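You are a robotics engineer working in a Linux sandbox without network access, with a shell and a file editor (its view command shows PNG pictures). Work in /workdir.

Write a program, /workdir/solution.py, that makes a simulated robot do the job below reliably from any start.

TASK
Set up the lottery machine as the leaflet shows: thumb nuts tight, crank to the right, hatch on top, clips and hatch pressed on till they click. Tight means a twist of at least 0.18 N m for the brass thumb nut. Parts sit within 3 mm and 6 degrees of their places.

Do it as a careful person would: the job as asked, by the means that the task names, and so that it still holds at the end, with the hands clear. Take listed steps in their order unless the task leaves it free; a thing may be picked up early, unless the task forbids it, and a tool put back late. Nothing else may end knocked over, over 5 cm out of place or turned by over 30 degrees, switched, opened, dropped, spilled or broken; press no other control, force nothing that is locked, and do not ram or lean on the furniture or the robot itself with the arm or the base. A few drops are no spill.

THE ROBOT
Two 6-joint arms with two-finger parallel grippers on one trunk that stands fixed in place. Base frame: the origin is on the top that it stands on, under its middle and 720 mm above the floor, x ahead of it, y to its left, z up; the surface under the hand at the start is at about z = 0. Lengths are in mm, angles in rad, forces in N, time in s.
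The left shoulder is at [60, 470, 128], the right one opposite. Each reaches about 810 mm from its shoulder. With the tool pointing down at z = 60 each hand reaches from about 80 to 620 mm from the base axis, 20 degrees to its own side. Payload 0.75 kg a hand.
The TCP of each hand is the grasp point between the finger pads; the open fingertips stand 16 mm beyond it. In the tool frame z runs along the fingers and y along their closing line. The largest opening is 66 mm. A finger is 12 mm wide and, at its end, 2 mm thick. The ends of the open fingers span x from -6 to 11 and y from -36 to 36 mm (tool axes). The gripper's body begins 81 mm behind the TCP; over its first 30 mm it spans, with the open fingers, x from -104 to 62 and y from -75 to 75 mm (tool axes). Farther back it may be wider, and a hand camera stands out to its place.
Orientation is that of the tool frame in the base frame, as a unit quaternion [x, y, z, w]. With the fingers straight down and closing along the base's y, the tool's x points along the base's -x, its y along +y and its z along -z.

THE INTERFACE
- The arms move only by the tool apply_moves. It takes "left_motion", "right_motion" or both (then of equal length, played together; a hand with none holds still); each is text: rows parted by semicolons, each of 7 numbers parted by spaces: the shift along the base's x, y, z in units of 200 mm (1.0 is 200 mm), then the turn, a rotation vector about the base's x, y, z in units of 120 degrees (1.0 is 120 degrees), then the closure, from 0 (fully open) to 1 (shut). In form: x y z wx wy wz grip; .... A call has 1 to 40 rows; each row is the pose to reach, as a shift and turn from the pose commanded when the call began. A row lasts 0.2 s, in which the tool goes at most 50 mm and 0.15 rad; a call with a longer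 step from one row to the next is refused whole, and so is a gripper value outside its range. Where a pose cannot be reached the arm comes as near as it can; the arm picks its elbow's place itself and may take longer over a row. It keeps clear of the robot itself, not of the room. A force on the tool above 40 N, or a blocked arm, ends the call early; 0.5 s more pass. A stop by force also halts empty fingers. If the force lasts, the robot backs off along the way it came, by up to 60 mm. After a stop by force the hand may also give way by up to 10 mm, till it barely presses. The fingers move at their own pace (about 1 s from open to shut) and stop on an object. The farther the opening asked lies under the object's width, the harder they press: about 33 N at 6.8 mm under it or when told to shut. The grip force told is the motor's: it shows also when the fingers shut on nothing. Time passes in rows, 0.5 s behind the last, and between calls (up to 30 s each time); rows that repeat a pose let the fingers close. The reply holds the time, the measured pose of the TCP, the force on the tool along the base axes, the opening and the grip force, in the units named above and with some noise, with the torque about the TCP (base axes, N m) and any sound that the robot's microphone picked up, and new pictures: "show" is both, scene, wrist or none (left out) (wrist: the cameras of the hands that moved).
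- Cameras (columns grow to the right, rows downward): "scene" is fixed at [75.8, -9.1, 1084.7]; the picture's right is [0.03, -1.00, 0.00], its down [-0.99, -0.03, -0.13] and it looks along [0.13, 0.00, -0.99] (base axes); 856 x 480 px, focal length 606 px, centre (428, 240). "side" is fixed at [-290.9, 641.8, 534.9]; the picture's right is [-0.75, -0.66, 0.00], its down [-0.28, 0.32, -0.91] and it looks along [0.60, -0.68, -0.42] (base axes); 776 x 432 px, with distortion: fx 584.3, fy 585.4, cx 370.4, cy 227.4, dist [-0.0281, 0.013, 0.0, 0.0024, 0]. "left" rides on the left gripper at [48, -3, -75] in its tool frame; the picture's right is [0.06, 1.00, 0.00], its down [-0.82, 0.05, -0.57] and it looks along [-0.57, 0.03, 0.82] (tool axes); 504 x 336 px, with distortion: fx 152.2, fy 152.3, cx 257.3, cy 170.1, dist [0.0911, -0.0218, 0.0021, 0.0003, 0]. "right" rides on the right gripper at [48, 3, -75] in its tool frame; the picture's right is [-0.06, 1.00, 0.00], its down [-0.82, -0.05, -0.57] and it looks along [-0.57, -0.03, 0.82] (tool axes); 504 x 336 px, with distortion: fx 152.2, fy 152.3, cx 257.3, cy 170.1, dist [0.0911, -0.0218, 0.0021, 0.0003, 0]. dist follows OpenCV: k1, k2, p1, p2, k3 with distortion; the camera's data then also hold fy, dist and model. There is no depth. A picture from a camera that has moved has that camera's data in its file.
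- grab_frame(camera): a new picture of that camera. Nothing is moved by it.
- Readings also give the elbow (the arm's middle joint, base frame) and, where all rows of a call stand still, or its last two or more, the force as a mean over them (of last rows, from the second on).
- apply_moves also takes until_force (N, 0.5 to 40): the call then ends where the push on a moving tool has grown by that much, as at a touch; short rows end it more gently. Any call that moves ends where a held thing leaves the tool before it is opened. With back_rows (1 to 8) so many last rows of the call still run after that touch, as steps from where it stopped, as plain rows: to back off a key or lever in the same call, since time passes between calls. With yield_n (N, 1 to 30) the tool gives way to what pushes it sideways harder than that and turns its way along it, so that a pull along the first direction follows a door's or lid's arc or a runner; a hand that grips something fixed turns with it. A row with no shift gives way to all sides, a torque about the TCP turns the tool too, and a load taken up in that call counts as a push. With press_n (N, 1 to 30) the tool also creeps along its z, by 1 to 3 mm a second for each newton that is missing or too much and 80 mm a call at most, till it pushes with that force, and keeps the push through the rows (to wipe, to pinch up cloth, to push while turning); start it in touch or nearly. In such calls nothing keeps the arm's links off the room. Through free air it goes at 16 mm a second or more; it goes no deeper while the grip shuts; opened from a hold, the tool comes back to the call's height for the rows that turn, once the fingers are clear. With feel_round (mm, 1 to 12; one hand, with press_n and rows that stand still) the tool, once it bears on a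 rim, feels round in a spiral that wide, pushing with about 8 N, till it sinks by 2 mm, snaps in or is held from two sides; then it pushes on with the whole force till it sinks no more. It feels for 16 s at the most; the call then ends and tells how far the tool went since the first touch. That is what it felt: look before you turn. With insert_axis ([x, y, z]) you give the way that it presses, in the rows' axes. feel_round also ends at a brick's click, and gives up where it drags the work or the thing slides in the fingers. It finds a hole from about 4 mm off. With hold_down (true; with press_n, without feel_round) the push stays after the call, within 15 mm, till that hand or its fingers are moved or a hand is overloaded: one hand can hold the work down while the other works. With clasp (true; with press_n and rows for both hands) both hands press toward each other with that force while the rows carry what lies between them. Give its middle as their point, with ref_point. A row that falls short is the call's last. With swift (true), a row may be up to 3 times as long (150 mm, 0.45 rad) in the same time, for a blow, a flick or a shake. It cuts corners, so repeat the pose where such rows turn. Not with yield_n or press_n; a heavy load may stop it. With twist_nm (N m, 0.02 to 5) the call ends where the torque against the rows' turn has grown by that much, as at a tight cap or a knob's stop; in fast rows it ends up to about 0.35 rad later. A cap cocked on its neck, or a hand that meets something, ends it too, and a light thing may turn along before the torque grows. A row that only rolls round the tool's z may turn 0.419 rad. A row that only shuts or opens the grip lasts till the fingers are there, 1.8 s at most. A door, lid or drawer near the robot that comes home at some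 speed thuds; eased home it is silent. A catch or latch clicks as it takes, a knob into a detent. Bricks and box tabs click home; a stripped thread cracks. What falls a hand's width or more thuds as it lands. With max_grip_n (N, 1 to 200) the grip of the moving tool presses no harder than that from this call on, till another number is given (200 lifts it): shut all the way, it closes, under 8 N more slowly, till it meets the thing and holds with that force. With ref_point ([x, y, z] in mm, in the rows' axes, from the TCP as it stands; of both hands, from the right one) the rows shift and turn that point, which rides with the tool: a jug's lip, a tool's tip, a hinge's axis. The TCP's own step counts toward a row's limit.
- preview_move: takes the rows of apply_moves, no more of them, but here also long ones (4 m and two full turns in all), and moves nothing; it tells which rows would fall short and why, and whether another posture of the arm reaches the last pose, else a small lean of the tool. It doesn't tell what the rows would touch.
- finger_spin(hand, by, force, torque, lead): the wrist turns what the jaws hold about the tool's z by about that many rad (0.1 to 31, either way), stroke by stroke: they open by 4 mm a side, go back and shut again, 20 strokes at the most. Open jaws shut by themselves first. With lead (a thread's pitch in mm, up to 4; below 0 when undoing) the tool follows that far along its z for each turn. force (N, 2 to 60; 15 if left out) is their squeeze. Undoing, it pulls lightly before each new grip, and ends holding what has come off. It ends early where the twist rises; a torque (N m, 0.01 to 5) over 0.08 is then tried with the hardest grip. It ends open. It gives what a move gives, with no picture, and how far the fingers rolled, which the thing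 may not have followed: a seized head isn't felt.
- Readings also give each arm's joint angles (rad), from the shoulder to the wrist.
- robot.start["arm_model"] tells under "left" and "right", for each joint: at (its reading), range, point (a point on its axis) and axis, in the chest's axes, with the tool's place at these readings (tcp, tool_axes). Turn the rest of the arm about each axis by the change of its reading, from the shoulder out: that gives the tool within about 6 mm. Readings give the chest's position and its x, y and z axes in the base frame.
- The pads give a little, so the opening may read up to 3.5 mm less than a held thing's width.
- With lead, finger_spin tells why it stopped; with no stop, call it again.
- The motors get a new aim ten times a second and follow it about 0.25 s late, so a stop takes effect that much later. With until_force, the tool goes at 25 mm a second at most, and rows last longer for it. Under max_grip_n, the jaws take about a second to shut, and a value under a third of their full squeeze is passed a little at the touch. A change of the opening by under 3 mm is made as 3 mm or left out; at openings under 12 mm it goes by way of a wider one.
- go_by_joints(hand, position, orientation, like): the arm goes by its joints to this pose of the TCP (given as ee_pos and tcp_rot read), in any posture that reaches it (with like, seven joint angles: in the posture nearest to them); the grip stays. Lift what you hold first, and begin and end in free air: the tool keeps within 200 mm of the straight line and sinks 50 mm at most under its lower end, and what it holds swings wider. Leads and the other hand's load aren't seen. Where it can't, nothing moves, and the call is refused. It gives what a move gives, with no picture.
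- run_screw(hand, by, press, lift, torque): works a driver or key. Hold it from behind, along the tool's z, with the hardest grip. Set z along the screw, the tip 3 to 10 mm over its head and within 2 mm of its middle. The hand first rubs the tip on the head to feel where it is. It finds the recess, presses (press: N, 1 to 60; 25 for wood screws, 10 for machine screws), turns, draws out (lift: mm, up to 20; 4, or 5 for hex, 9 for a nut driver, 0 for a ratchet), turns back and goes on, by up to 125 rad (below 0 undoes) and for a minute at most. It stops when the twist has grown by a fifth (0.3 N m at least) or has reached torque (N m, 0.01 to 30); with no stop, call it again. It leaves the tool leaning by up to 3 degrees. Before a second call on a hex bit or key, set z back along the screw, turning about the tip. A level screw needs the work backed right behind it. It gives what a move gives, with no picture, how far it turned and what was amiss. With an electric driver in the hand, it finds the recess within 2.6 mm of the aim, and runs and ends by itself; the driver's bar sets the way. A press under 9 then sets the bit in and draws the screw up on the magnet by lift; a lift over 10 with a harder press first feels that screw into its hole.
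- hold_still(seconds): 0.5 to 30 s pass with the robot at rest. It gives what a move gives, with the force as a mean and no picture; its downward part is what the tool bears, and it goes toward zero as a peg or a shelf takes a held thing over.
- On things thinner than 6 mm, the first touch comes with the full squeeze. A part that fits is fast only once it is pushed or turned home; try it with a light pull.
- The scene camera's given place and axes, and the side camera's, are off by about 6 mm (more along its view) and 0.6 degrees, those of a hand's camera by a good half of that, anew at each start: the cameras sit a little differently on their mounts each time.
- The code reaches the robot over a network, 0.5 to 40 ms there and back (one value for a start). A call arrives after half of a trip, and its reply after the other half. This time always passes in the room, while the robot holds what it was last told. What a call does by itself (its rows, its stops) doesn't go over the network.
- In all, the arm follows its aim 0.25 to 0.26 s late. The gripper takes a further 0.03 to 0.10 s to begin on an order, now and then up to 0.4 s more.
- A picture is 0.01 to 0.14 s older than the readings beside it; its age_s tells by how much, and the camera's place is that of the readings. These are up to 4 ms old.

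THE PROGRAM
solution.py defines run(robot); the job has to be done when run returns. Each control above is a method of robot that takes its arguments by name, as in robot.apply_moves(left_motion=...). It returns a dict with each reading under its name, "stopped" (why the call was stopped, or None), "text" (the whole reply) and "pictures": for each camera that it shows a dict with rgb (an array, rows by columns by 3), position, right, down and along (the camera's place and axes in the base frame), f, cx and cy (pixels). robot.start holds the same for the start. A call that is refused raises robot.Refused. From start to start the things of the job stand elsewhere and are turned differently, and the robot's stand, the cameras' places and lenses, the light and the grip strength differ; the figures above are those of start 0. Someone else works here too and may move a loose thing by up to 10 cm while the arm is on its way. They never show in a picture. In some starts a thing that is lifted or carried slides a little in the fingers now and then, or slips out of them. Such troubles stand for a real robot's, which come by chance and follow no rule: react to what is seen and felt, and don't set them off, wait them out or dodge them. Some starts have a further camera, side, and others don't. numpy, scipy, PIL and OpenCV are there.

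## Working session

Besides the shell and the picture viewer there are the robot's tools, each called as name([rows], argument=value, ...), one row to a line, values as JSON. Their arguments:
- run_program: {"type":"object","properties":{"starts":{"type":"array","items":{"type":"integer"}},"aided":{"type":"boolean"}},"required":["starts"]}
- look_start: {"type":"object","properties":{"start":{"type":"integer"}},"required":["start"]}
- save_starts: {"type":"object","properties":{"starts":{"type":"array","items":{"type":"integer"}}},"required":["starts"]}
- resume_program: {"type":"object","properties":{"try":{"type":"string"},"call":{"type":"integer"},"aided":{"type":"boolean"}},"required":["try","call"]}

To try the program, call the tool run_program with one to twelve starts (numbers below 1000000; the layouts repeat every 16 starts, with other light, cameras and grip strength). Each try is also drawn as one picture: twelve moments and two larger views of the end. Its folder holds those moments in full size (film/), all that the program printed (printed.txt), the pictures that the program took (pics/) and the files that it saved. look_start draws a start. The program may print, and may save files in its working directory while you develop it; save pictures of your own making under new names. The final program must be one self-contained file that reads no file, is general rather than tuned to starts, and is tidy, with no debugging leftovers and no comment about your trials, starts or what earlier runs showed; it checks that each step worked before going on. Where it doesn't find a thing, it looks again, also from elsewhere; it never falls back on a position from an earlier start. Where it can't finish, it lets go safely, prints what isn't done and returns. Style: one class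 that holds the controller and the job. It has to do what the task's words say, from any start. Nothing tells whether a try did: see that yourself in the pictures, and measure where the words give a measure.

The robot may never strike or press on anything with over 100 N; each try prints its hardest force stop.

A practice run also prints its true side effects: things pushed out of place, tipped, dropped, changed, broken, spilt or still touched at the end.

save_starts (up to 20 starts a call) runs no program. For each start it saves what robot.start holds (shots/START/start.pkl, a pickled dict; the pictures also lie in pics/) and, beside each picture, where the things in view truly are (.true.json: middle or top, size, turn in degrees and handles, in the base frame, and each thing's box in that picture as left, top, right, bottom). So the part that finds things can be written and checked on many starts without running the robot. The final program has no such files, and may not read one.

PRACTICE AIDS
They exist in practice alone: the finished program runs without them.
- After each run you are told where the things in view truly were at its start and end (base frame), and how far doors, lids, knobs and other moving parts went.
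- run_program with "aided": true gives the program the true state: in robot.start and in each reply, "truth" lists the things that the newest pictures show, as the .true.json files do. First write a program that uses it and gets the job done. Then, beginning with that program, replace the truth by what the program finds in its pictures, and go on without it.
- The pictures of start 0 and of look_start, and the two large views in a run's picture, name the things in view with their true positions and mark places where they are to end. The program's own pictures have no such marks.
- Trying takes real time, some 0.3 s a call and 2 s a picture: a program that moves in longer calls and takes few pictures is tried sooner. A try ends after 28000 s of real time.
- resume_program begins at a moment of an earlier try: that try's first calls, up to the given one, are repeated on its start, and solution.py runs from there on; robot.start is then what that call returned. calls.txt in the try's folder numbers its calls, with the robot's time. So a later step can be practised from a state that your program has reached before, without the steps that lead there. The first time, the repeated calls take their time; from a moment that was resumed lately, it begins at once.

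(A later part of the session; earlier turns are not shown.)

```bash
cd /workdir; cat src/a_geo.py src/b_shapes.py
```

```text
from functools import lru_cache, partial
from types import SimpleNamespace

import cv2
import numpy as np
from scipy.optimize import least_squares
from scipy.spatial import ConvexHull
from scipy.spatial.transform import Rotation


# ---------------------------------------------------------------- poses (4 x 4, mm, degrees)
def pose(p=(0, 0, 0), R=None):
    T = np.eye(4)
    T[:3, 3] = p
    if R is not None:
        T[:3, :3] = R
    return T


def shift(x=0., y=0., z=0.):
    return pose((x, y, z))


def turn(axis, degrees):
    c, s = np.cos(np.radians(degrees)), np.sin(np.radians(degrees))
    i, j = dict(x=(1, 2), y=(2, 0), z=(0, 1))[axis]
    T = np.eye(4)
    T[i, i], T[i, j], T[j, i], T[j, j] = c, -s, s, c
    return T


def flat(x, y, z, yaw):
    return shift(x, y, z) @ turn('z', yaw)


def inv(T):
    return pose(-T[:3, :3].T @ T[:3, 3], T[:3, :3].T)


def put(T, P):
    return np.asarray(P) @ T[:3, :3].T + T[:3, 3]


def screw(v):
    """The pose for a shift and a rotation vector (rad)."""
    return pose(v[:3], cv2.Rodrigues(np.array(v[3:], float))[0])


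def rotvec(T):
    return Rotation.from_matrix(T[:3, :3]).as_rotvec()


def rotation_onto(a, b):
    return Rotation.align_vectors(b, a)[0].as_rotvec()


def unscrew(T):
    return np.r_[T[:3, 3], rotvec(T)]


def yaw_of(T):
    return np.degrees(np.arctan2(T[1, 0] - T[0, 1], T[0, 0] + T[1, 1]))


def tilt_of(T):
    return np.degrees(np.arccos(np.clip(T[2, 2], -1, 1)))


def wrap(a, period=360.):
    return (a + period / 2) % period - period / 2


def norm(v):
    return np.linalg.norm(v, axis=-1)


def unit(v):
    return v / np.maximum(norm(v), 1e-9)[..., None]


def spread(*s):
    """Standard deviations of a pose, given in mm and degrees."""
    return np.r_[s[:3], np.radians(s[3:])]


# ---------------------------------------------------------------- shapes
# A shape is a set of convex solids, which hide and collide, and of edge samples to look for in pictures.
HERE = np.eye(4)
ON_EDGE = pose(R=[[0, 0, 1], [1, 0, 0], [0, 1, 0]])     # outlines in (y, z), depth along x


def rect(x0, x1, y0, y1):
    return [(x0, y0), (x1, y0), (x1, y1), (x0, y1)]


def ngon(r, n, phase=0.):
    a = phase + np.arange(n) * 2 * np.pi / n
    return np.c_[r * np.cos(a), r * np.sin(a)]


def new_shape(step=3., colour=None, halo=-.35):
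    """What is added has edge samples every step mm and this colour; solids hide what passes within halo mm."""
    return SimpleNamespace(step=step, colour=colour, halo=halo, edges=[], flanks=[], solids=[], colours=[])


def add_hull(s, points, T=HERE):
    s.solids.append(put(T, points))
    s.colours.append(s.colour)


def add_solid(s, outline, z0, z1, T=HERE):
    add_hull(s, [(*p, z) for p in outline for z in (z0, z1)], T)


def add_edge(s, a, b, n1, n2, r=0., T=HERE, count=None):
    """An edge between faces with the normals n1 and n2, rounded by r."""
    a, b = put(T, a), put(T, b)
    n1, n2 = (T[:3, :3] @ unit(np.asarray(n, float)) for n in (n1, n2))
    count = count or max(1, int(norm(b - a) / s.step + .513))
    for t in (np.arange(count) + .5) / count:
        s.edges.append([*(a + (b - a) * t), *unit(b - a), *n1, *n2, r])


def add_prism(s, outline, z0, z1, r=0., T=HERE, solid=True, ends=(1, 1)):
    """The outline runs anticlockwise round the matter."""
    P = np.asarray(outline, float)
    Q = np.roll(P, -1, 0)
    N = unit(np.c_[Q[:, 1] - P[:, 1], P[:, 0] - Q[:, 0], np.zeros(len(P))])
    for i in range(len(P)):
        for z, up, wanted in ((z0, -1, ends[0]), (z1, 1, ends[1])):
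            if wanted:
                add_edge(s, (*P[i], z), (*Q[i], z), N[i], (0, 0, up), r * (wanted == 1), T)
        if N[i] @ N[i - 1] < .9:
            add_edge(s, (*P[i], z0), (*P[i], z1), N[i], N[i - 1], r, T)
    if solid:
        add_solid(s, P, z0, z1, T)


def add_circle(s, radius, z, n1, n2, r=0., T=HERE):
    """n1 and n2 are the two faces' normals as (outward, upward)."""
    for c, d in ngon(1, max(10, int(2 * np.pi * radius / s.step + .5))):
        p, t = np.array([radius * c, radius * d, z]), np.array([-d, c, 0])
        add_edge(s, p - t, p + t, *[(n[0] * c, n[0] * d, n[1]) for n in (n1, n2)], r, T, 1)


def add_cone(s, r0, z0, r1, z1, r=0., T=HERE, ends=(1, 1)):
    for radius, z, up, wanted in ((r0, z0, -1, ends[0]), (r1, z1, 1, ends[1])):
        if wanted:
            add_circle(s, radius, z, (z1 - z0, r0 - r1), (0, up), r, T)
    s.flanks.append((r0, z0, r1, z1, T, max(1, int((z1 - z0) / s.step + .513))))
    add_hull(s, [(*p, z) for radius, z in ((r0, z0), (r1, z1)) for p in ngon(radius, 12)], T)


def add_walls(s, w, d, t, z0, z1, r=0., T=HERE):
    """A rectangular fence, w and d its outer half sizes and t its thickness."""
    add_prism(s, rect(-w, w, -d, d), z0, z1, r, T, False, (2, 1))
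    add_prism(s, rect(t - w, w - t, t - d, d - t)[::-1], z0, z1, 0, T, False)
    for wall in (rect(-w, w, -d, t - d), rect(-w, w, d - t, d), rect(-w, t - w, -d, d), rect(w - t, w, -d, d)):
        add_solid(s, wall, z0, z1, T)


def finish(s):
    hulls = [ConvexHull(points) for points in s.solids]
    planes = [h.equations[np.unique(h.equations.round(4), axis=0, return_index=True)[1]] for h in hulls]
    s.planes, s.starts = np.vstack(planes), np.cumsum([0] + [len(p) for p in planes[:-1]])
    s.edges, s.corners = np.array(s.edges), np.vstack(s.solids)
    s.low, s.high = s.corners.min(0), s.corners.max(0)
    s.middle, s.radius = (s.low + s.high) / 2, norm(s.high - s.low) / 2
    s.centroid = np.average([h.points.mean(0) for h in hulls], 0, [h.volume for h in hulls])
    skin = [s.corners]
    for h in hulls:
        for i, k in zip(*np.nonzero(np.einsum('ij,ikj->ik', h.equations[:, :3], h.equations[h.neighbors, :3]) < .8)):
            a, b = h.points[np.delete(h.simplices[i], k)]
            skin.append(np.linspace(a, b, int(norm(b - a) / 8) + 2))
    skin = np.vstack(skin)
    s.skin = skin[np.unique((skin / 3).round(), axis=0, return_index=True)[1]]
    return s


def merge(pieces):
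    """One shape from (shape, pose) pairs."""
    s = new_shape()
    for piece, T in pieces:
        e = piece.edges
        s.edges += list(np.c_[put(T, e[:, :3]), (e[:, 3:12].reshape(-1, 3) @ T[:3, :3].T).reshape(-1, 9), e[:, 12]])
        s.flanks += [(*flank[:4], T @ flank[4], flank[5]) for flank in piece.flanks]
        s.solids += [put(T, solid) for solid in piece.solids]
        s.colours += piece.colours
    return finish(s)


def hides(s, P, eye):
    """Which of the points lie behind the shape, as seen from the eye (all in the shape's frame)."""
    at_eye = s.planes[:, :3] @ eye + s.planes[:, 3] - s.halo
    rate = (P - eye) @ s.planes[:, :3].T
    t = -at_eye / np.where(np.abs(rate) < 1e-9, 1e-9, rate)
    enter = np.maximum.reduceat(np.where(rate <= -1e-9, t, 0), s.starts, 1)
    leave = np.minimum.reduceat(np.where(rate > -1e-9, t, 1), s.starts, 1)
    return (np.maximum(enter, 0) < np.minimum(leave, 1)).any(1)


def gap_to(s, P):
    """Distance of points (in the shape's frame) from the shape; a little short near its corners."""
    return np.maximum.reduceat(P @ s.planes[:, :3].T + s.planes[:, 3], s.starts, 1).min(1)


def gap_between(a, A, b, B, limit):
    """The room between the shape a at the pose A and b at B, or the limit where that is less."""
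    T = inv(B) @ A
    if norm(put(T, a.middle) - b.middle) < a.radius + b.radius + limit:
        for s, P in ((b, put(T, a.skin)), (a, put(inv(T), b.skin))):
            reach = max(limit, 0)
            P = P[((P > s.low - reach) & (P < s.high + reach)).all(1)]
            if len(P):
                limit = min(limit, gap_to(s, P).min())
    return limit


def edges_from(s, eye):
    """The shape's edge samples for this eye: place, direction, whether they face it, and place before rounding."""
    sharp, D, n1, n2, r = np.split(s.edges, [3, 6, 9, 12], 1)
    ray = unit(eye - sharp)
    f1, f2 = (n1 * ray).sum(1), (n2 * ray).sum(1)
    mid = unit(n1 + n2)
    out = unit(np.cross(D, ray))
    out *= np.sign((out * mid).sum(1, keepdims=True))
    outline = ((f1 > .03) != (f2 > .03))[:, None]
    P = sharp - r * mid / (mid * n1).sum(1, keepdims=True) + r * np.where(outline, out, mid)
    P, D, facing = [P], [D], [np.maximum(f1, f2) > .03]
    for r0, z0, r1, z1, T, count in s.flanks:
        e = put(inv(T), eye)
        c = (r0 + (r1 - r0) * (e[2] - z0) / (z1 - z0)) / max(np.hypot(e[0], e[1]), 1e-6)
        t = ((np.arange(count) + .5) / count)[:, None]
        for a in np.arctan2(e[1], e[0]) + np.array([-1, 1]) * np.arccos(np.clip(c, -1, 1)):
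            low, high = (put(T, (radius * np.cos(a), radius * np.sin(a), z)) for radius, z in ((r0, z0), (r1, z1)))
            P.append(low + (high - low) * t)
            D.append(np.tile(unit(high - low), (count, 1)))
            facing.append(np.full(count, abs(c) < .98))
    return np.vstack(P), np.vstack(D), np.concatenate(facing), np.vstack([sharp] + P[1:])


# ---------------------------------------------------------------- the kit's parts (z up from the foot, mm)
TOP = 22.                                                   # the plinth's upper face


def box_shape(w, d, h, r=0.):
    s = new_shape(8)
    add_prism(s, rect(-w, w, -d, d), 0, h, r)
    return finish(s)


def plinth_shape():
    s = new_shape(5, 'walnut')
    add_prism(s, rect(-120, 120, -95, 95), 1.4, TOP, 2)
    s.step, s.colour = 2.5, None
    for x in (-86, 86):
        add_cone(s, 2.6, TOP, 2.6, TOP + 20, T=shift(x, 40), ends=(0, 1))
        for y in (12, 68):
            add_cone(s, 3.2, TOP, 1.9, TOP + 7, T=shift(x, y), ends=(0, 1))
    s.colour = 'brass'
    add_walls(s, 11.4, 8.4, 2.8, TOP, TOP + 24, T=shift(-90, -54))
    s.step = 4
    add_walls(s, 47.7, 30.8, 3.5, TOP, TOP + 6.7, T=shift(0, -58))
    for radius, out in ((24.7, -1), (28.1, 1)):
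        add_circle(s, radius, TOP + 7, (out, 0), (0, 1), T=shift(86, -54))
    return finish(s)


def upright_shape():
    s = new_shape(3, 'beech')
    half = [(38, 0), (38, 7.8), (17.7, 100), (17.7, 125), (6.2, 125), (6.2, 107)]
    add_prism(s, half + [(-y, z) for y, z in half[::-1]], -35, -21.2, T=ON_EDGE, solid=False)
    s.edges = [e for e in s.edges if e[0] < -21.3 or e[2] > 7.8]
    for piece in (half[:3] + [(-y, z) for y, z in half[:3]], rect(-17.7, 17.7, 95, 107),
                  rect(6.2, 17.7, 100, 125), rect(-17.7, -6.2, 100, 125)):
        add_solid(s, piece, -35, -21.2, ON_EDGE)
    n = len(s.edges)
    add_prism(s, rect(-21.2, 35, -40, 40), 0, 7.8)
    s.edges[n:] = [e for e in s.edges[n:] if e[0] > -21.1]
    add_edge(s, (-21.2, -40, 7.8), (-21.2, 40, 7.8), (0, 0, 1), (1, 0, 0))
    for y in (-28, 0, 28):
        add_circle(s, 3.3, 7.8, (0, 1), (0, 1), T=shift(18, y))
    return finish(s)


def drum_shape():
    s = new_shape(4, 'red')
    axis = shift(z=70) @ ON_EDGE
    add_prism(s, ngon(70 / np.cos(np.pi / 8), 8, np.pi / 8), -26, 26, .8, axis)
    s.step, s.colour = 2.5, None
    add_circle(s, 16, 140, (0, 1), (0, 1))
    add_cone(s, 4.9, -52, 4.9, 64, T=axis)
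    add_cone(s, 11, -31, 11, 31, T=axis)
    add_prism(s, rect(-6, 6, -47.5, 6), 60.8, 64, T=axis)
    add_cone(s, 6.9, 64, 6.9, 93.5, 1, shift(z=-41.6) @ axis)
    return finish(s)


def dish_shape():
    s = new_shape(3, 'green')
    add_prism(s, rect(-43, 43, -26, 26), 0, 22, 3, solid=False)
    add_prism(s, rect(-39.4, 39.4, -22.4, 22.4)[::-1], 21.9, 22, solid=False, ends=(0, 1))
    add_solid(s, rect(-43, 43, -26, 26), 0, 4)
    for side in (-1, 1):
        add_solid(s, rect(-43, 43, side * 22.4, side * 26), 0, 22)
        add_solid(s, rect(side * 39.4, side * 43, -26, 26), 0, 22)
    return finish(s)


def sign_shape():
    s = new_shape(3, 'white')
    add_prism(s, rect(-30, 30, -4, 4), 100.3, 140, .4)
    s.colour = 'beech'
    add_prism(s, rect(-6.8, 6.8, -3.9, 3.9), 0, 100.3, ends=(1, 0))
    return finish(s)


def nut_shape():
    s = new_shape(2, 'brass')
    add_cone(s, 13.2, 6.2, 13.2, 17)
    add_cone(s, 7, 0, 7, 6.2, ends=(1, 0))
    add_circle(s, 2.9, 17, (0, 1), (0, 1))
    return finish(s)


def clip_shape():
    s = new_shape(2, 'black')
    add_prism(s, rect(-9, 9, -22.5, 22.5), 6.3, 19.1, 2.3)
    for y in (-22.4, 18.8):
        add_prism(s, rect(-8.8, 8.8, y, y + 3.6), 0, 6.3, .3)
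    add_prism(s, rect(-6.8, 6.8, -4.8, 4.8), .8, 6.3, ends=(1, 0))
    return finish(s)


def hatch_shape():
    s = new_shape(2.5, 'brass')
    add_cone(s, 14, 0, 14, 7.3, ends=(1, 0))
    add_cone(s, 21, 7.3, 21, 11.2, 1)
    add_cone(s, 6.8, 12, 6.8, 20.6, ends=(1, 0))
    add_cone(s, 8.8, 20.6, 8.8, 28, 2)
    return finish(s)


def bell_shape():
    s = new_shape(3)
    profile = [(24, 0), (24, 1.6), (17.3, 15), (12.6, 34), (6.9, 39.5), (7.15, 79), (8.8, 87.2), (5, 94)]
    for a, b in zip(profile, profile[1:]):
        s.colour = 'brass' if b[1] < 40 else 'black'
        add_cone(s, *a, *b, ends=(a[1] == 0, b[1] == 94))
    return finish(s)


def leaflet_shape():
    s = new_shape(10, 'white')
    add_prism(s, [(-96, 0), (96, 0), (45, 265)], -210, 210, T=ON_EDGE)
    return finish(s)


# ---------------------------------------------------------------- the robot's own shapes
OPEN = 66.                                                  # the widest opening
PAD = np.array([3., 0., 10.])                               # where the fingers bear, in the tool's frame
DOWN = turn('y', 180)
FINGER_EDGES = (((-1.8, .2, 13.1), (-21.7, 5.7, -41)), ((9.1, 1.1, 15), (16.1, 18.2, -21.6)),
                ((1, .1, 15.5), (6.8, .3, 16.3)))


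@lru_cache(None)
def hand_shape(width, with_camera=True):
    s = new_shape(4, halo=1.2)
    for side in (-1, 1):
        T = np.diag([1., side, 1, 1]) @ shift(y=width / 2)
        tip = [(-1.2, 0, 15.4), (-1.2, 1.5, 15.4), (8.8, 0, 16.6), (8.8, 1.5, 16.6)]
        add_hull(s, tip + [(-27, 7, -55), (-27, 26, -55), (19.5, 5, -39), (19.5, 26, -39)], T)
        add_solid(s, ngon(10.8, 8), 6.5, 26, T @ shift(16.5, 0, -50) @ turn('x', -90))
        add_solid(s, rect(-26, 22, 7, 26), -81, -52, T)
    add_solid(s, rect(-23, 23, -75, 75), -102, -81)
    if with_camera:
        add_solid(s, ngon(37.5, 12), -102, -86)
        add_solid(s, rect(42, 62, -14, 14), -95, -65)
        add_solid(s, rect(-104, -58, -26, 26), -152, -104)
        add_solid(s, rect(-60, 50, -32, 32), -150, -102)
        add_solid(s, rect(-30, 30, -32, 32), -225, -150)
    return finish(s)


@lru_cache(None)
def finger_outline(width):
    s = new_shape(4)
    for side in (-1, 1):
        for a, b in FINGER_EDGES:
            add_edge(s, a, b, (1, 0, -1), (1, 0, -1.01), T=np.diag([1., side, 1, 1]) @ shift(y=width / 2))
    add_solid(s, rect(-23, 23, -75, 75), -102, -81)
    return finish(s)


def column_shape(*stages):
    s = new_shape()
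    for radius, z0, z1 in stages:
        add_solid(s, ngon(radius, 8), z0, z1)
    return finish(s)


LIMB, UPPER_ARM = column_shape((36, -10, 300)), column_shape((30, 0, 260), (60, 260, 350))
```

```bash
cd /workdir; cat src/c_vision.py src/d_arm.py src/e_kit.py
```

```text
# ---------------------------------------------------------------- pictures
def new_view(picture):
    """One picture with its camera; T is the camera's pose."""
    U, _, V = np.linalg.svd(np.c_[picture['right'], picture['down'], picture['along']])
    rgb = np.ascontiguousarray(picture['rgb'])
    return SimpleNamespace(
        rgb=rgb, tone=cv2.GaussianBlur(rgb.astype(np.float32), (0, 0), .6), size=np.array(rgb.shape[1::-1]),
        f=np.array([picture['f'], picture.get('fy', picture['f'])]), c=np.array([picture['cx'], picture['cy']]) - .45,
        dist=np.asarray(picture.get('dist', np.zeros(5)), float), T=pose(picture['position'], U @ V),
        robot=[], load=[], from_afar=False, distances=None, tints=None)


def project(v, P):
    """Pixels of points given in the camera's frame."""
    q = P[..., :2] / np.maximum(P[..., 2:], 1e-3)
    x, y = q[..., 0], q[..., 1]
    k1, k2, p1, p2, k3 = v.dist
    r2 = np.minimum(x * x + y * y, 4.)
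    k = 1 + r2 * (k1 + r2 * (k2 + r2 * k3))
    return np.stack([x * k + 2 * p1 * x * y + p2 * (r2 + 2 * x * x),
                     y * k + p1 * (r2 + 2 * y * y) + 2 * p2 * x * y], -1) * v.f + v.c


def in_sight(v, P, margin=3):
    uv = project(v, P)
    return (P[:, 2] > 5) & (uv > margin).all(1) & (uv < v.size - 1 - margin).all(1)


def sample(image, uv):
    flat_uv = uv.reshape(-1, 2).astype(np.float32)
    grid = np.vstack([flat_uv, np.zeros((-len(flat_uv) % 512 or 512, 2), np.float32)]).reshape(-1, 512, 2)
    got = cv2.remap(image, grid, None, cv2.INTER_LINEAR, borderMode=cv2.BORDER_REPLICATE)
    return got.reshape(grid.size // 2, -1)[:len(flat_uv)].reshape(*uv.shape[:-1], got.size * 2 // grid.size)


def visible_edges(v, shape, T, others):
    """The edge samples of a shape at T that this view shows past the others (shape, pose), and their lines."""
    C = inv(v.T) @ T
    P, D, keep, sharp = edges_from(shape, inv(C)[:3, 3])
    keep &= in_sight(v, put(C, P))
    for s, B in [(shape, T)] + others:
        if keep.any():
            keep[keep] = ~hides(s, put(inv(B) @ T, sharp[keep]), put(inv(B), v.T[:3, 3]))
    seen = put(C, P[keep])
    uv = project(v, seen)
    J = np.stack([(project(v, seen + .01 * e) - uv) / .01 for e in np.eye(3)], -1)
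    along = np.einsum('nij,nj->ni', J, D[keep] @ C[:3, :3].T)
    normal = unit(np.c_[-along[:, 1], along[:, 0]])
    return SimpleNamespace(seen=seen, uv=uv, normal=normal, slope=np.einsum('ni,nij->nj', normal, J),
                           weight=np.minimum(1, norm(along) * 1.2))


def seek(v, uv, normal, reach):
    """How far along each normal the nearest clear edge of the picture lies, and how clear it is."""
    steps = np.arange(-reach - 1.5, reach + 1.51, .5)
    line = uv[:, None] + steps[None, :, None] * normal[:, None]
    along = np.c_[normal[:, 1], -normal[:, 0]][:, None]
    profile = sum(sample(v.tone, line + k * along) for k in (-1, 0, 1)) / 3
    g = norm(profile[:, 2:] - profile[:, :-2])
    mid, steps = g[:, 1:-1], steps[2:-2]
    clear = mid ** 2 / (mid ** 2 + 12. ** 2) * ((mid >= g[:, :-2]) & (mid > g[:, 2:]))
    i, n = (clear * np.exp(-.5 * (steps / (reach * .6)) ** 2)).argmax(1), np.arange(len(uv))
    a, b, c = g[n, i], g[n, i + 1], g[n, i + 2]
    return steps[i] + .5 * np.clip(.5 * (a - c) / np.minimum(a - 2 * b + c, -1e-6), -1, 1), clear[n, i]


def edge_distances(v):
    """For faint and for strong edges, and for eight directions: each pixel's distance from the nearest edge."""
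    if v.distances is None:
        gx, gy = (cv2.Sobel(v.tone, cv2.CV_32F, *d, scale=1 / 8) for d in ((1, 0), (0, 1)))
        xx, yy, xy = (gx * gx).sum(2), (gy * gy).sum(2), (gx * gy).sum(2)
        angle = .5 * np.arctan2(2 * xy, xx - yy)
        size = np.sqrt(.5 * (xx + yy + np.hypot(xx - yy, 2 * xy)))
        grid = np.dstack(np.meshgrid(*[np.arange(n, dtype=np.float32) for n in v.size]))
        step = np.dstack([np.cos(angle), np.sin(angle)])
        crest = np.all([size >= cv2.remap(size, grid + k * step, None, cv2.INTER_LINEAR) for k in (-1, 1)], 0)
        v.distances = np.array([[cv2.distanceTransform(
            np.uint8(~(crest & (size > least) & (np.abs(wrap(angle - k * np.pi / 8, np.pi)) < .33))), cv2.DIST_L2, 3)
            for k in range(8)] for least in (7, 18)]).clip(0, 50)
    return v.distances


def search(v, lines, pivot, sigma, rng, count=1500, rounds=6):
    """Random search for the change about the pivot that lays the edge samples on the picture's edges."""
    C = inv(v.T) @ pivot
    some = rng.permutation(len(lines.seen))[:200]
    P, normal, weight = put(inv(C), lines.seen[some]), lines.normal[some], lines.weight[some]
    bins = np.round(np.arctan2(normal[:, 1], normal[:, 0]) * 8 / np.pi).astype(int) % 8
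    x = rng.normal(size=(count, 6))
    x[0] = 0
    for k in range(rounds):
        change = x * sigma
        moved = P @ Rotation.from_rotvec(change[:, 3:]).as_matrix().transpose(0, 2, 1) + change[:, None, :3]
        at = np.clip(project(v, put(C, moved)).round(), 0, v.size - 1).astype(int)
        width = 4 * .3 ** (k / (rounds - 1))
        near = (1 / (1 + (edge_distances(v)[:, bins, at[..., 1], at[..., 0]] / width) ** 2)).mean(0)
        best = x[np.argsort(.004 * (x ** 2).sum(1) - near @ weight / weight.sum())[:max(6, 40 >> k)]]
        x = best[rng.integers(len(best), size=count // 2)] + rng.normal(size=(count // 2, 6)) * .4 * .65 ** k
        x[:len(best)] = best
    return best[0] * sigma


def slopes(v, lines, pivot):
    """How each edge sample moves across its line as the body shifts along and turns about the pivot's axes."""
    C = inv(v.T) @ pivot
    g = lines.slope @ C[:3, :3]
    return np.c_[g, np.cross(put(inv(C), lines.seen), g)]


def fit(v, shape, T, others, pivot, sigma, rng=None, reaches=(3, 2, 1.5, 1.5)):
    """Fits a shape, expected at T give or take sigma about the pivot, to the picture's edges.

    With rng, a coarse search goes first. The score is the share of the edges that were met."""
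    x, relative = np.zeros(6), inv(pivot) @ T
    if rng is not None:
        lines = visible_edges(v, shape, T, others)
        if len(lines.seen) > 8:
            x = search(v, lines, pivot, sigma, rng)
    for reach in reaches:
        lines = visible_edges(v, shape, pivot @ screw(x) @ relative, others)
        J, (r, clear) = slopes(v, lines, pivot @ pose(x[:3])), seek(v, lines.uv, lines.normal, reach)
        step = np.zeros(6)
        for scale in np.array([.9, .6, .45, .4, .4]) * reach:
            W = clear * lines.weight / (1 + ((r - J @ step) / scale) ** 2) ** 2 / max(1, reach / 2) ** 2
            H = J.T @ (J * W[:, None])
            step = np.linalg.solve(H + np.diag(sigma ** -2.), J.T @ (W * r) - x / sigma ** 2)
        x = x + step
    met = (clear * lines.weight * np.exp(-.5 * ((r - J @ step) / .6) ** 2)).sum()
    count = lines.weight.sum()
    return SimpleNamespace(T=pivot @ screw(x) @ relative, change=x, H=H, count=count, score=met / (count + 5))


# ---------------------------------------------------------------- finding things by colour and outline
# Middle and spread of each colour against the table's: redder, yellower and brighter (logarithms).
COLOURS = dict(table=((0, 0, -.03), (.025, .07, .14)), white=((0, -.2, -.02), (.04, .06, .14)),
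               beech=((.06, .22, -.14), (.035, .1, .2)), walnut=((.15, -.05, -.54), (.04, .09, .16)),
               red=((.85, .08, -.28), (.3, .16, .2)), green=((-.85, .13, -.8), (.25, .1, .25)),
               brass=((-.16, .8, -.35), (.08, .24, .28)), black=((.02, -.15, -1.15), (.06, .17, .28)))
STILL_THERE, FOUND, SURE = .2, .3, .42                      # edge score times colour match that a thing needs


def on_level(v, uv, z):
    """Where the rays through these pixels come down to a height."""
    lens = np.array([[v.f[0], 0, v.c[0]], [0, v.f[1], v.c[1]], [0, 0, 1]])
    q = cv2.undistortPoints(np.array(uv, float).reshape(-1, 1, 2), lens, v.dist).reshape(-1, 2)
    rays = np.c_[q, np.ones(len(q))] @ v.T[:3, :3].T
    return v.T[:3, 3] + rays * max(v.T[2, 3] - z, 1) / np.maximum(-rays[:, 2:], .05)


def level_grid(v, z):
    """Every third pixel, and the places at a height that these show."""
    u, w = np.meshgrid(*[np.arange(1, n, 3) for n in v.size])
    return u, w, on_level(v, np.dstack([u, w]), z)


def past(v, things, z):
    """An image of the pixels that look down to a height past all of these (shape, pose) pairs."""
    (u, _, P), eye = level_grid(v, z), v.T[:3, 3]
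    rays, free = unit(P - eye), np.ones(len(P), bool)
    for shape, T in things:
        near = free & (norm(np.cross(rays, put(T, shape.middle) - eye)) < shape.radius)
        if near.any():
            free[near] = ~hides(shape, put(inv(T), P[near]), put(inv(T), eye))
    return cv2.resize(np.float32(free.reshape(u.shape)), v.size, interpolation=cv2.INTER_NEAREST)


def tints(v):
    """How likely each pixel shows each colour, and under 'open' whether it looks past the robot."""
    if v.tints is None:
        (u, w, P), free = level_grid(v, 0), past(v, v.robot + v.load, 0)
        table = v.tone[w, u].reshape(-1, 3)[(free[w, u].ravel() > 0) & (np.abs(P[:, :2] - (250, 0)) < (230, 560)).all(1)]
        table = table if len(table) > 50 else v.tone.reshape(-1, 3)
        table = table[np.argsort(table.sum(1))][int(.55 * len(table)):int(.85 * len(table))].mean(0) + 10
        r, g, b = np.log((v.tone + 10) / table).transpose(2, 0, 1)
        x = np.dstack([r - g - .4 * (g - b), g - b, np.log((v.tone.max(2) + 10) / table.max())])
        odds = {name: (1 + (((x - middle) / sigma) ** 2).sum(2) / 8) ** -5.5 / np.prod(sigma)
                for name, (middle, sigma) in COLOURS.items()}
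        total = sum(odds.values()) + odds['table'] + 1e-4
        if v.from_afar:                                     # what is dark and joins the robot is the robot
            patches = cv2.connectedComponents(np.uint8(odds['black'] > .5 * total))[1]
            free[np.isin(patches, patches[(free == 0) & (patches > 0)])] = 0
        v.tints = dict({name: np.float32(odds[name] / total * free) for name in odds}, open=free)
    return v.tints


def paint(v, shape, T):
    """The shape as the view would show it: the corner of a window in the picture, and the solid seen at each pixel."""
    C = inv(v.T) @ T
    outlines = [project(v, put(C, solid)).clip(-150, v.size + 150) for solid in shape.solids]
    corner = np.vstack(outlines).min(0).astype(int) - 8
    image = np.full((np.vstack(outlines).max(0).astype(int) + 9 - corner)[::-1], -1, np.int16)
    for k in np.argsort([-norm(put(C, solid.mean(0))) - 1e3 * (colour == 'walnut')
                         for solid, colour in zip(shape.solids, shape.colours)]):
        cv2.fillConvexPoly(image, cv2.convexHull(np.int32((outlines[k] - corner) * 16)), int(k), shift=4)
    return corner, image


def window(image, corner, size):
    """A cut from the image, with zeros beyond its borders."""
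    return cv2.warpAffine(image, np.c_[np.eye(2), -np.asarray(corner)], [int(n) for n in size], flags=cv2.INTER_NEAREST)


def unexplained(v, known):
    """The tints without what the known (shape, pose) pairs cover; things may lie on the plinth's slab."""
    slab = [pair for pair in known if pair[0].colours[0] == 'walnut']
    free = past(v, slab, TOP + 3) * past(v, [pair for pair in known if pair[0].colours[0] != 'walnut'], 0)
    free = cv2.erode(free, np.ones((3, 3)))
    return {name: tint * free for name, tint in tints(v).items()}


def match(v, maps, shape, T, reach=0):
    """How well the shape's colours fill its outline and end there, at the best shift within reach; and that shift."""
    corner, image = paint(v, shape, T)
    colours, body = np.array(shape.colours + [None])[image], np.uint8(image >= 0)
    rim = cv2.dilate(body, np.ones((11, 11))) > cv2.dilate(body, np.ones((3, 3)))
    parts = {name: colours == name for name in set(shape.colours) - {None}}

    def total(name, mask):
        cut = window(maps[name], corner - reach, np.array(mask.shape[::-1]) + 2 * reach)
        return cv2.matchTemplate(cut, np.float32(mask), cv2.TM_CCORR)

    def share(hits, mask):
        return hits / np.maximum(total('open', mask), .35 * mask.sum() + 1)

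    weights = {name: np.sqrt(mask.sum()) for name, mask in parts.items()}
    score = sum(share(total(name, mask), mask) * weights[name] for name, mask in parts.items()) / (sum(weights.values()) + 1e-6)
    score -= share(total(shape.colours[0], rim), rim)
    return score.max(), np.array(np.unravel_index(score.argmax(), score.shape)[::-1]) - reach


def blobs(v, maps, shape, near, within, count):
    """The pixels at which patches of the shape's main colour and size show."""
    main = shape.solids[0] if shape.colours[0] in ('white', 'walnut') else shape.corners
    size = np.sort(np.ptp(main, axis=0))[1:].mean() / 2
    x, y = np.meshgrid(np.arange(-80, 660, size / 5), np.arange(-660, 660, size / 5))
    P = put(inv(v.T), np.dstack([x, y, np.full(x.shape, main[:, 2].mean())]).reshape(-1, 3))
    uv = project(v, P).clip(-9, 9999)
    tint = (sample(cv2.blur(maps[shape.colours[0]], (3, 3)), uv)[:, 0] * in_sight(v, P)).reshape(x.shape)
    blob = cv2.GaussianBlur(tint, (0, 0), 2.5) - .7 * cv2.GaussianBlur(tint, (0, 0), 7)
    peak = (blob == cv2.dilate(blob, np.ones((7, 7)))) & (blob > .07) & (np.hypot(x - near[0], y - near[1]) < within)
    peak &= x < 520 + size
    return uv[peak.ravel()][np.argsort(-blob[peak])[:count]]


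def lowest(shape, T):
    return (shape.corners @ T[2, :3]).min() + T[2, 3]


def guesses(v, maps, kind, rests, pixels):
    """Poses of a part that rests so at one of these pixels, with how well their colours match; the best first."""
    shape, found = kind.shape, []
    for rest in rests:
        middle = put(rest, shape.centroid)
        for uv in pixels:
            at = on_level(v, uv, middle[2] + 6)[0]
            reach = int(min(60, .5 * shape.radius * v.f[0] / norm(at - v.T[:3, 3]))) + 2
            for yaw in range(0, 360 // len(kind.alike) if tilt_of(rest) < 1 else 360, 15):
                T = turn('z', yaw) @ pose(-middle) @ rest
                score, slip = match(v, maps, shape, pose(at) @ T, reach)
                found.append((score, pose(on_level(v, uv + slip, at[2])[0]) @ T))
    return sorted(found, key=lambda guess: -guess[0])


def resting_poses(shape, alike):
    """The ways in which a shape can lie on a level top, the upright one first."""
    planes, ups = ConvexHull(shape.corners).equations, [np.array([0, 0, 1.])]
    for plane in planes:
        foot = shape.centroid - (plane[:3] @ shape.centroid + plane[3]) * plane[:3]
        if (planes[:, :3] @ foot + planes[:, 3]).max() < 1e-3 and all(-plane[:3] @ put(A, up) < .97 for A in alike for up in ups):
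            ups.append(-plane[:3])
    turns = [screw(np.r_[0, 0, 0, rotation_onto(up, (0, 0, 1))]) for up in ups]
    if len(alike) > 2:                                      # it may also stand leaning on some edge
        turns += [turn('x', 17)]
    else:
        turns += [turn(axis, lean) for axis in 'xy' for lean in (28, -28)[:3 - len(alike)]]
    return [shift(z=-lowest(shape, T)) @ T for T in turns]


# ---------------------------------------------------------------- an arm's chain
UPPER, FORE, HAND = 305.85, 300., 199.75
LINKS = (('z', 0), ('y', UPPER), ('y', 0), ('z', FORE), ('y', 0), ('z', HAND))
LOWEST, HIGHEST = np.array([[-2.6, -1.4, .35, -2.2, .4, -2.93], [2.6, 1.3, 2.8, 2.2, 2.12, 2.93]])
STIFFNESS = np.array([90, 240, 215, 40, 42, 10.])           # N m for a radian between command and joint
SLACK = np.array([4.5, 4.7, 3.2, 1.2, .6, 3.8]) * 1e-3      # how far friction holds an unloaded joint off its command
LEVER = np.array([500, 500, 400, 200, 200, 110.])           # about how far a radian of each joint moves the hand
CAMERAS = dict(left=pose((48, -2.86, -74.6), [[.06, -.8166, -.5742], [.9982, .0485, .035], [-.0006, -.5753, .818]]),
               right=pose((48, 2.86, -74.6), [[-.0587, -.8165, -.5744], [.9983, -.0478, -.0341], [.0004, -.5754, .8179]]))


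def chain(shoulder, q):
    """The frames of the six joints and, last, of the tool."""
    T, frames = pose(shoulder), []
    for (axis, length), angle in zip(LINKS, np.degrees(q)):
        frames.append(T @ turn(axis, angle))
        T = frames[-1] @ shift(z=length)
    return frames + [T]


def solve(shoulder, T):
    """The joint angles for a pose of the tool, or None where it is too far off."""
    x, y, z = T[:3, 3] - HAND * T[:3, 2] - shoulder
    bend = (x * x + y * y + z * z - UPPER ** 2 - FORE ** 2) / (2 * UPPER * FORE)
    if abs(bend) > 1:
        return None
    waist, elbow = np.arctan2(y, x), np.arccos(bend)
    lean = np.arctan2(np.hypot(x, y), z) - np.arctan2(FORE * np.sin(elbow), UPPER + FORE * bend)
    M = (turn('y', -np.degrees(lean + elbow)) @ turn('z', -np.degrees(waist)) @ T)[:3, :3]
    return np.array([waist, lean, elbow, np.arctan2(M[1, 2], M[0, 2]), np.arccos(np.clip(M[2, 2], -1, 1)),
                     np.arctan2(M[2, 1], -M[2, 0])])


def jacobian(shoulder, q, point):
    """Shift of a point of the hand (rows 0 to 2) and its turn (3 to 5) for a radian of each joint."""
    frames = chain(shoulder, q)
    axes = np.array([T[:3, 'xyz'.index(axis)] for T, (axis, _) in zip(frames, LINKS)])
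    return np.c_[np.cross(axes, point - np.array([T[:3, 3] for T in frames[:6]])), axes].T


def sag(q):
    """How far the arm's weight turns each joint from its command."""
    frames, moment, torques = chain(np.zeros(3), q), np.zeros(3), np.zeros(6)
    for j, weight in ((4, (0, 0, .41)), (3, (0, 0, 0)), (2, (0, 0, 1.72)), (1, (.85, 0, 4.7))):
        moment += np.cross(frames[j][:3, :3] @ weight, (0, 0, -1))
        torques[j] = moment @ frames[j][:3, 'xyz'.index(LINKS[j][0])]
    return torques / STIFFNESS


def between(A, B, t):
    """The pose a share t of the straight way from A to B."""
    return pose(A[:3, 3] + t * (B - A)[:3, 3], (screw(np.r_[0, 0, 0, t * rotvec(B @ inv(A))]) @ A)[:3, :3])


# ---------------------------------------------------------------- what is known of each kind of part
def kind(shape, turns, grips=(), lift=0, key=(0, 0, 0), stop=0., lean=0.):
    """turns: how many turns about z look alike. grips: point, closing line and width, the usual one first.

    lift: how far the part has to rise to come free of its seat. key: the point that meets the seat first.
    stop: how far above its place it comes to rest until it is pressed or turned. lean: that of the hand on it.
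    Its twin is the pose for which it is most easily mistaken: turned half round, or else upside down."""
    alike = [turn('z', 360 * k / turns) for k in range(turns)]
    twin = turn('z', 180) if turns == 1 else shift(z=shape.high[2]) @ turn('x', 180)
    return SimpleNamespace(shape=shape, alike=alike, rests=resting_poses(shape, alike)[:None if grips else 1],
                           twin=twin, grips=grips, lift=lift, key=np.array(key, float), stop=stop, lean=lean)


KINDS = dict(
    plinth=kind(plinth_shape(), 1),
    leaflet=kind(leaflet_shape(), 1),
    holder=kind(box_shape(12, 9, 22), 2),
    upright=kind(upright_shape(), 1, [((-28, 0, 112), 'y', 35.4), ((-28, 0, 85), 'x', 13.8)], 20, (18, 0, 0)),
    nut=kind(nut_shape(), 24, [((-1, 0, 12), 'y', 26)], 12, stop=7., lean=-2.5),
    dish=kind(dish_shape(), 2, [((0, 0, 17), 'y', 52), ((0, 0, 8), 'y', 52), ((0, 0, 11), 'z', 22)], 7),
    drum=kind(drum_shape(), 1, [((0, y, 70 + z), 'x', 52) for z, y in ngon(50, 8)], 18, (0, 0, 70)),
    clip=kind(clip_shape(), 2, [((0, 0, 14), 'y', 45), ((0, 0, 9), 'y', 45), ((0, 0, 12), 'x', 18)], 6),
    hatch=kind(hatch_shape(), 24, [((0, 0, 22), 'y', 17.6), ((0, 0, 9), 'y', 42)], 7),
    sign=kind(sign_shape(), 2, [((0, 0, 125), 'y', 8), ((0, 2.5, 70), 'x', 13.6), ((0, -2.5, 70), 'x', 13.6)], 24),
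    bell=kind(bell_shape(), 24, [((0, 0, 68), 'y', 14.2)], 7))

# What stands on the table, in the order in which it is looked for: the plainest first.
KIT = 'plinth leaflet drum dish hatch nut nut bell upright upright sign clip clip'.split()
LOOKOUTS = [(x, side * y) for x, y in ((330, 100), (330, 300), (120, 250), (150, 80)) for side in (1, -1)]

# The leaflet's steps: each part's place in the plinth's frame (x to the right, y to the back).
STEPS = (('upright', flat(-68, 40, TOP, 180)), ('upright', flat(68, 40, TOP, 0)),
         ('nut', shift(-86, 40, TOP + 8)), ('nut', flat(86, 40, TOP + 8, 180)),
         ('dish', shift(0, -58, TOP)), ('drum', shift(0, 40, TOP + 42)),
         ('clip', flat(-40, 40, TOP + 119, 180)), ('clip', shift(40, 40, TOP + 119)),
         ('hatch', shift(0, 40, TOP + 175)), ('sign', shift(-90, -54, TOP)), ('bell', shift(86, -54, TOP)))

SNAPS = ('clip', 'hatch')                                   # these are pressed on until they click
BIAS = dict(clip=shift(.6))                                 # the clips have to miss the drum's hubs

# How far a pose is expected to be off: of a thing that stands, of one in the hand (about the pads), of one that has slid.
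STANDING, IN_HAND, SLID = spread(3, 3, 1, .3, .3, 1), spread(2.5, .7, 2.5, .7, 3, .7), spread(6, .7, 6, 2, 20, 2)

BOARD = 8.                                                  # the thickness of the parts' boards
BACK = 45.                                                  # from how far back the hand comes up to a grip
SWING = 22                                                  # how far the hand can roll either way beside an upright
FIXTURES = [(column_shape((52, 0, 700)), HERE)] + [
    (column_shape((112, 0, 25), (68, 25, 170)), shift(60, y)) for y in (-470, 470)]


@lru_cache(None)
def grips(name, spare):
    """The tool's poses in a part's frame, with their widths, that keep the rest of the hand off the part.

    The spare ones, some of them shallow, are for a part that has fallen over."""
    part, found = KINDS[name], []
    for point, line, width in part.grips[:None if spare else 1]:
        across = shift(*point) @ dict(x=turn('z', 90), y=HERE, z=turn('x', 90))[line]
        for flip in (0, 180)[:1 + (len(part.alike) == 1 or line == 'z')]:
            for tilt in range(-180, 180, 15) if spare else range(-130, 131, 10):
                grip = across @ turn('z', flip) @ turn('y', tilt + part.lean) @ DOWN @ shift(*-PAD)
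                if gap_between(hand_shape(min(OPEN, width + 12)), grip, part.shape, HERE, 5) > 4:
                    found += [(grip @ shift(z=-short), width) for short in (0, 4)[:1 + spare]]
    return found


def steady(shape, rest):
    """Whether a shape that is set down in this resting pose will stay so."""
    corners, middle = put(rest, shape.corners), put(rest, shape.centroid)
    feet = corners[corners[:, 2] < .5, :2]
    sides = ConvexHull(np.vstack([feet + d for d in ngon(.1, 3)])).equations
    return -(sides[:, :2] @ middle[:2] + sides[:, 2]).max() > .12 * middle[2]


def new_thing(name, T=None):
    """place: where on the plinth a part has been set. tumbled: whether it may lie any way up."""
    return SimpleNamespace(kind=name, shape=KINDS[name].shape, T=T, place=None, tumbled=False)


def as_text(rows):
    return ';'.join(' '.join(f'{x:.6f}' for x in row) for row in rows)


def need(condition, trouble):
    if not condition:
        raise RuntimeError(trouble)
    return condition
```

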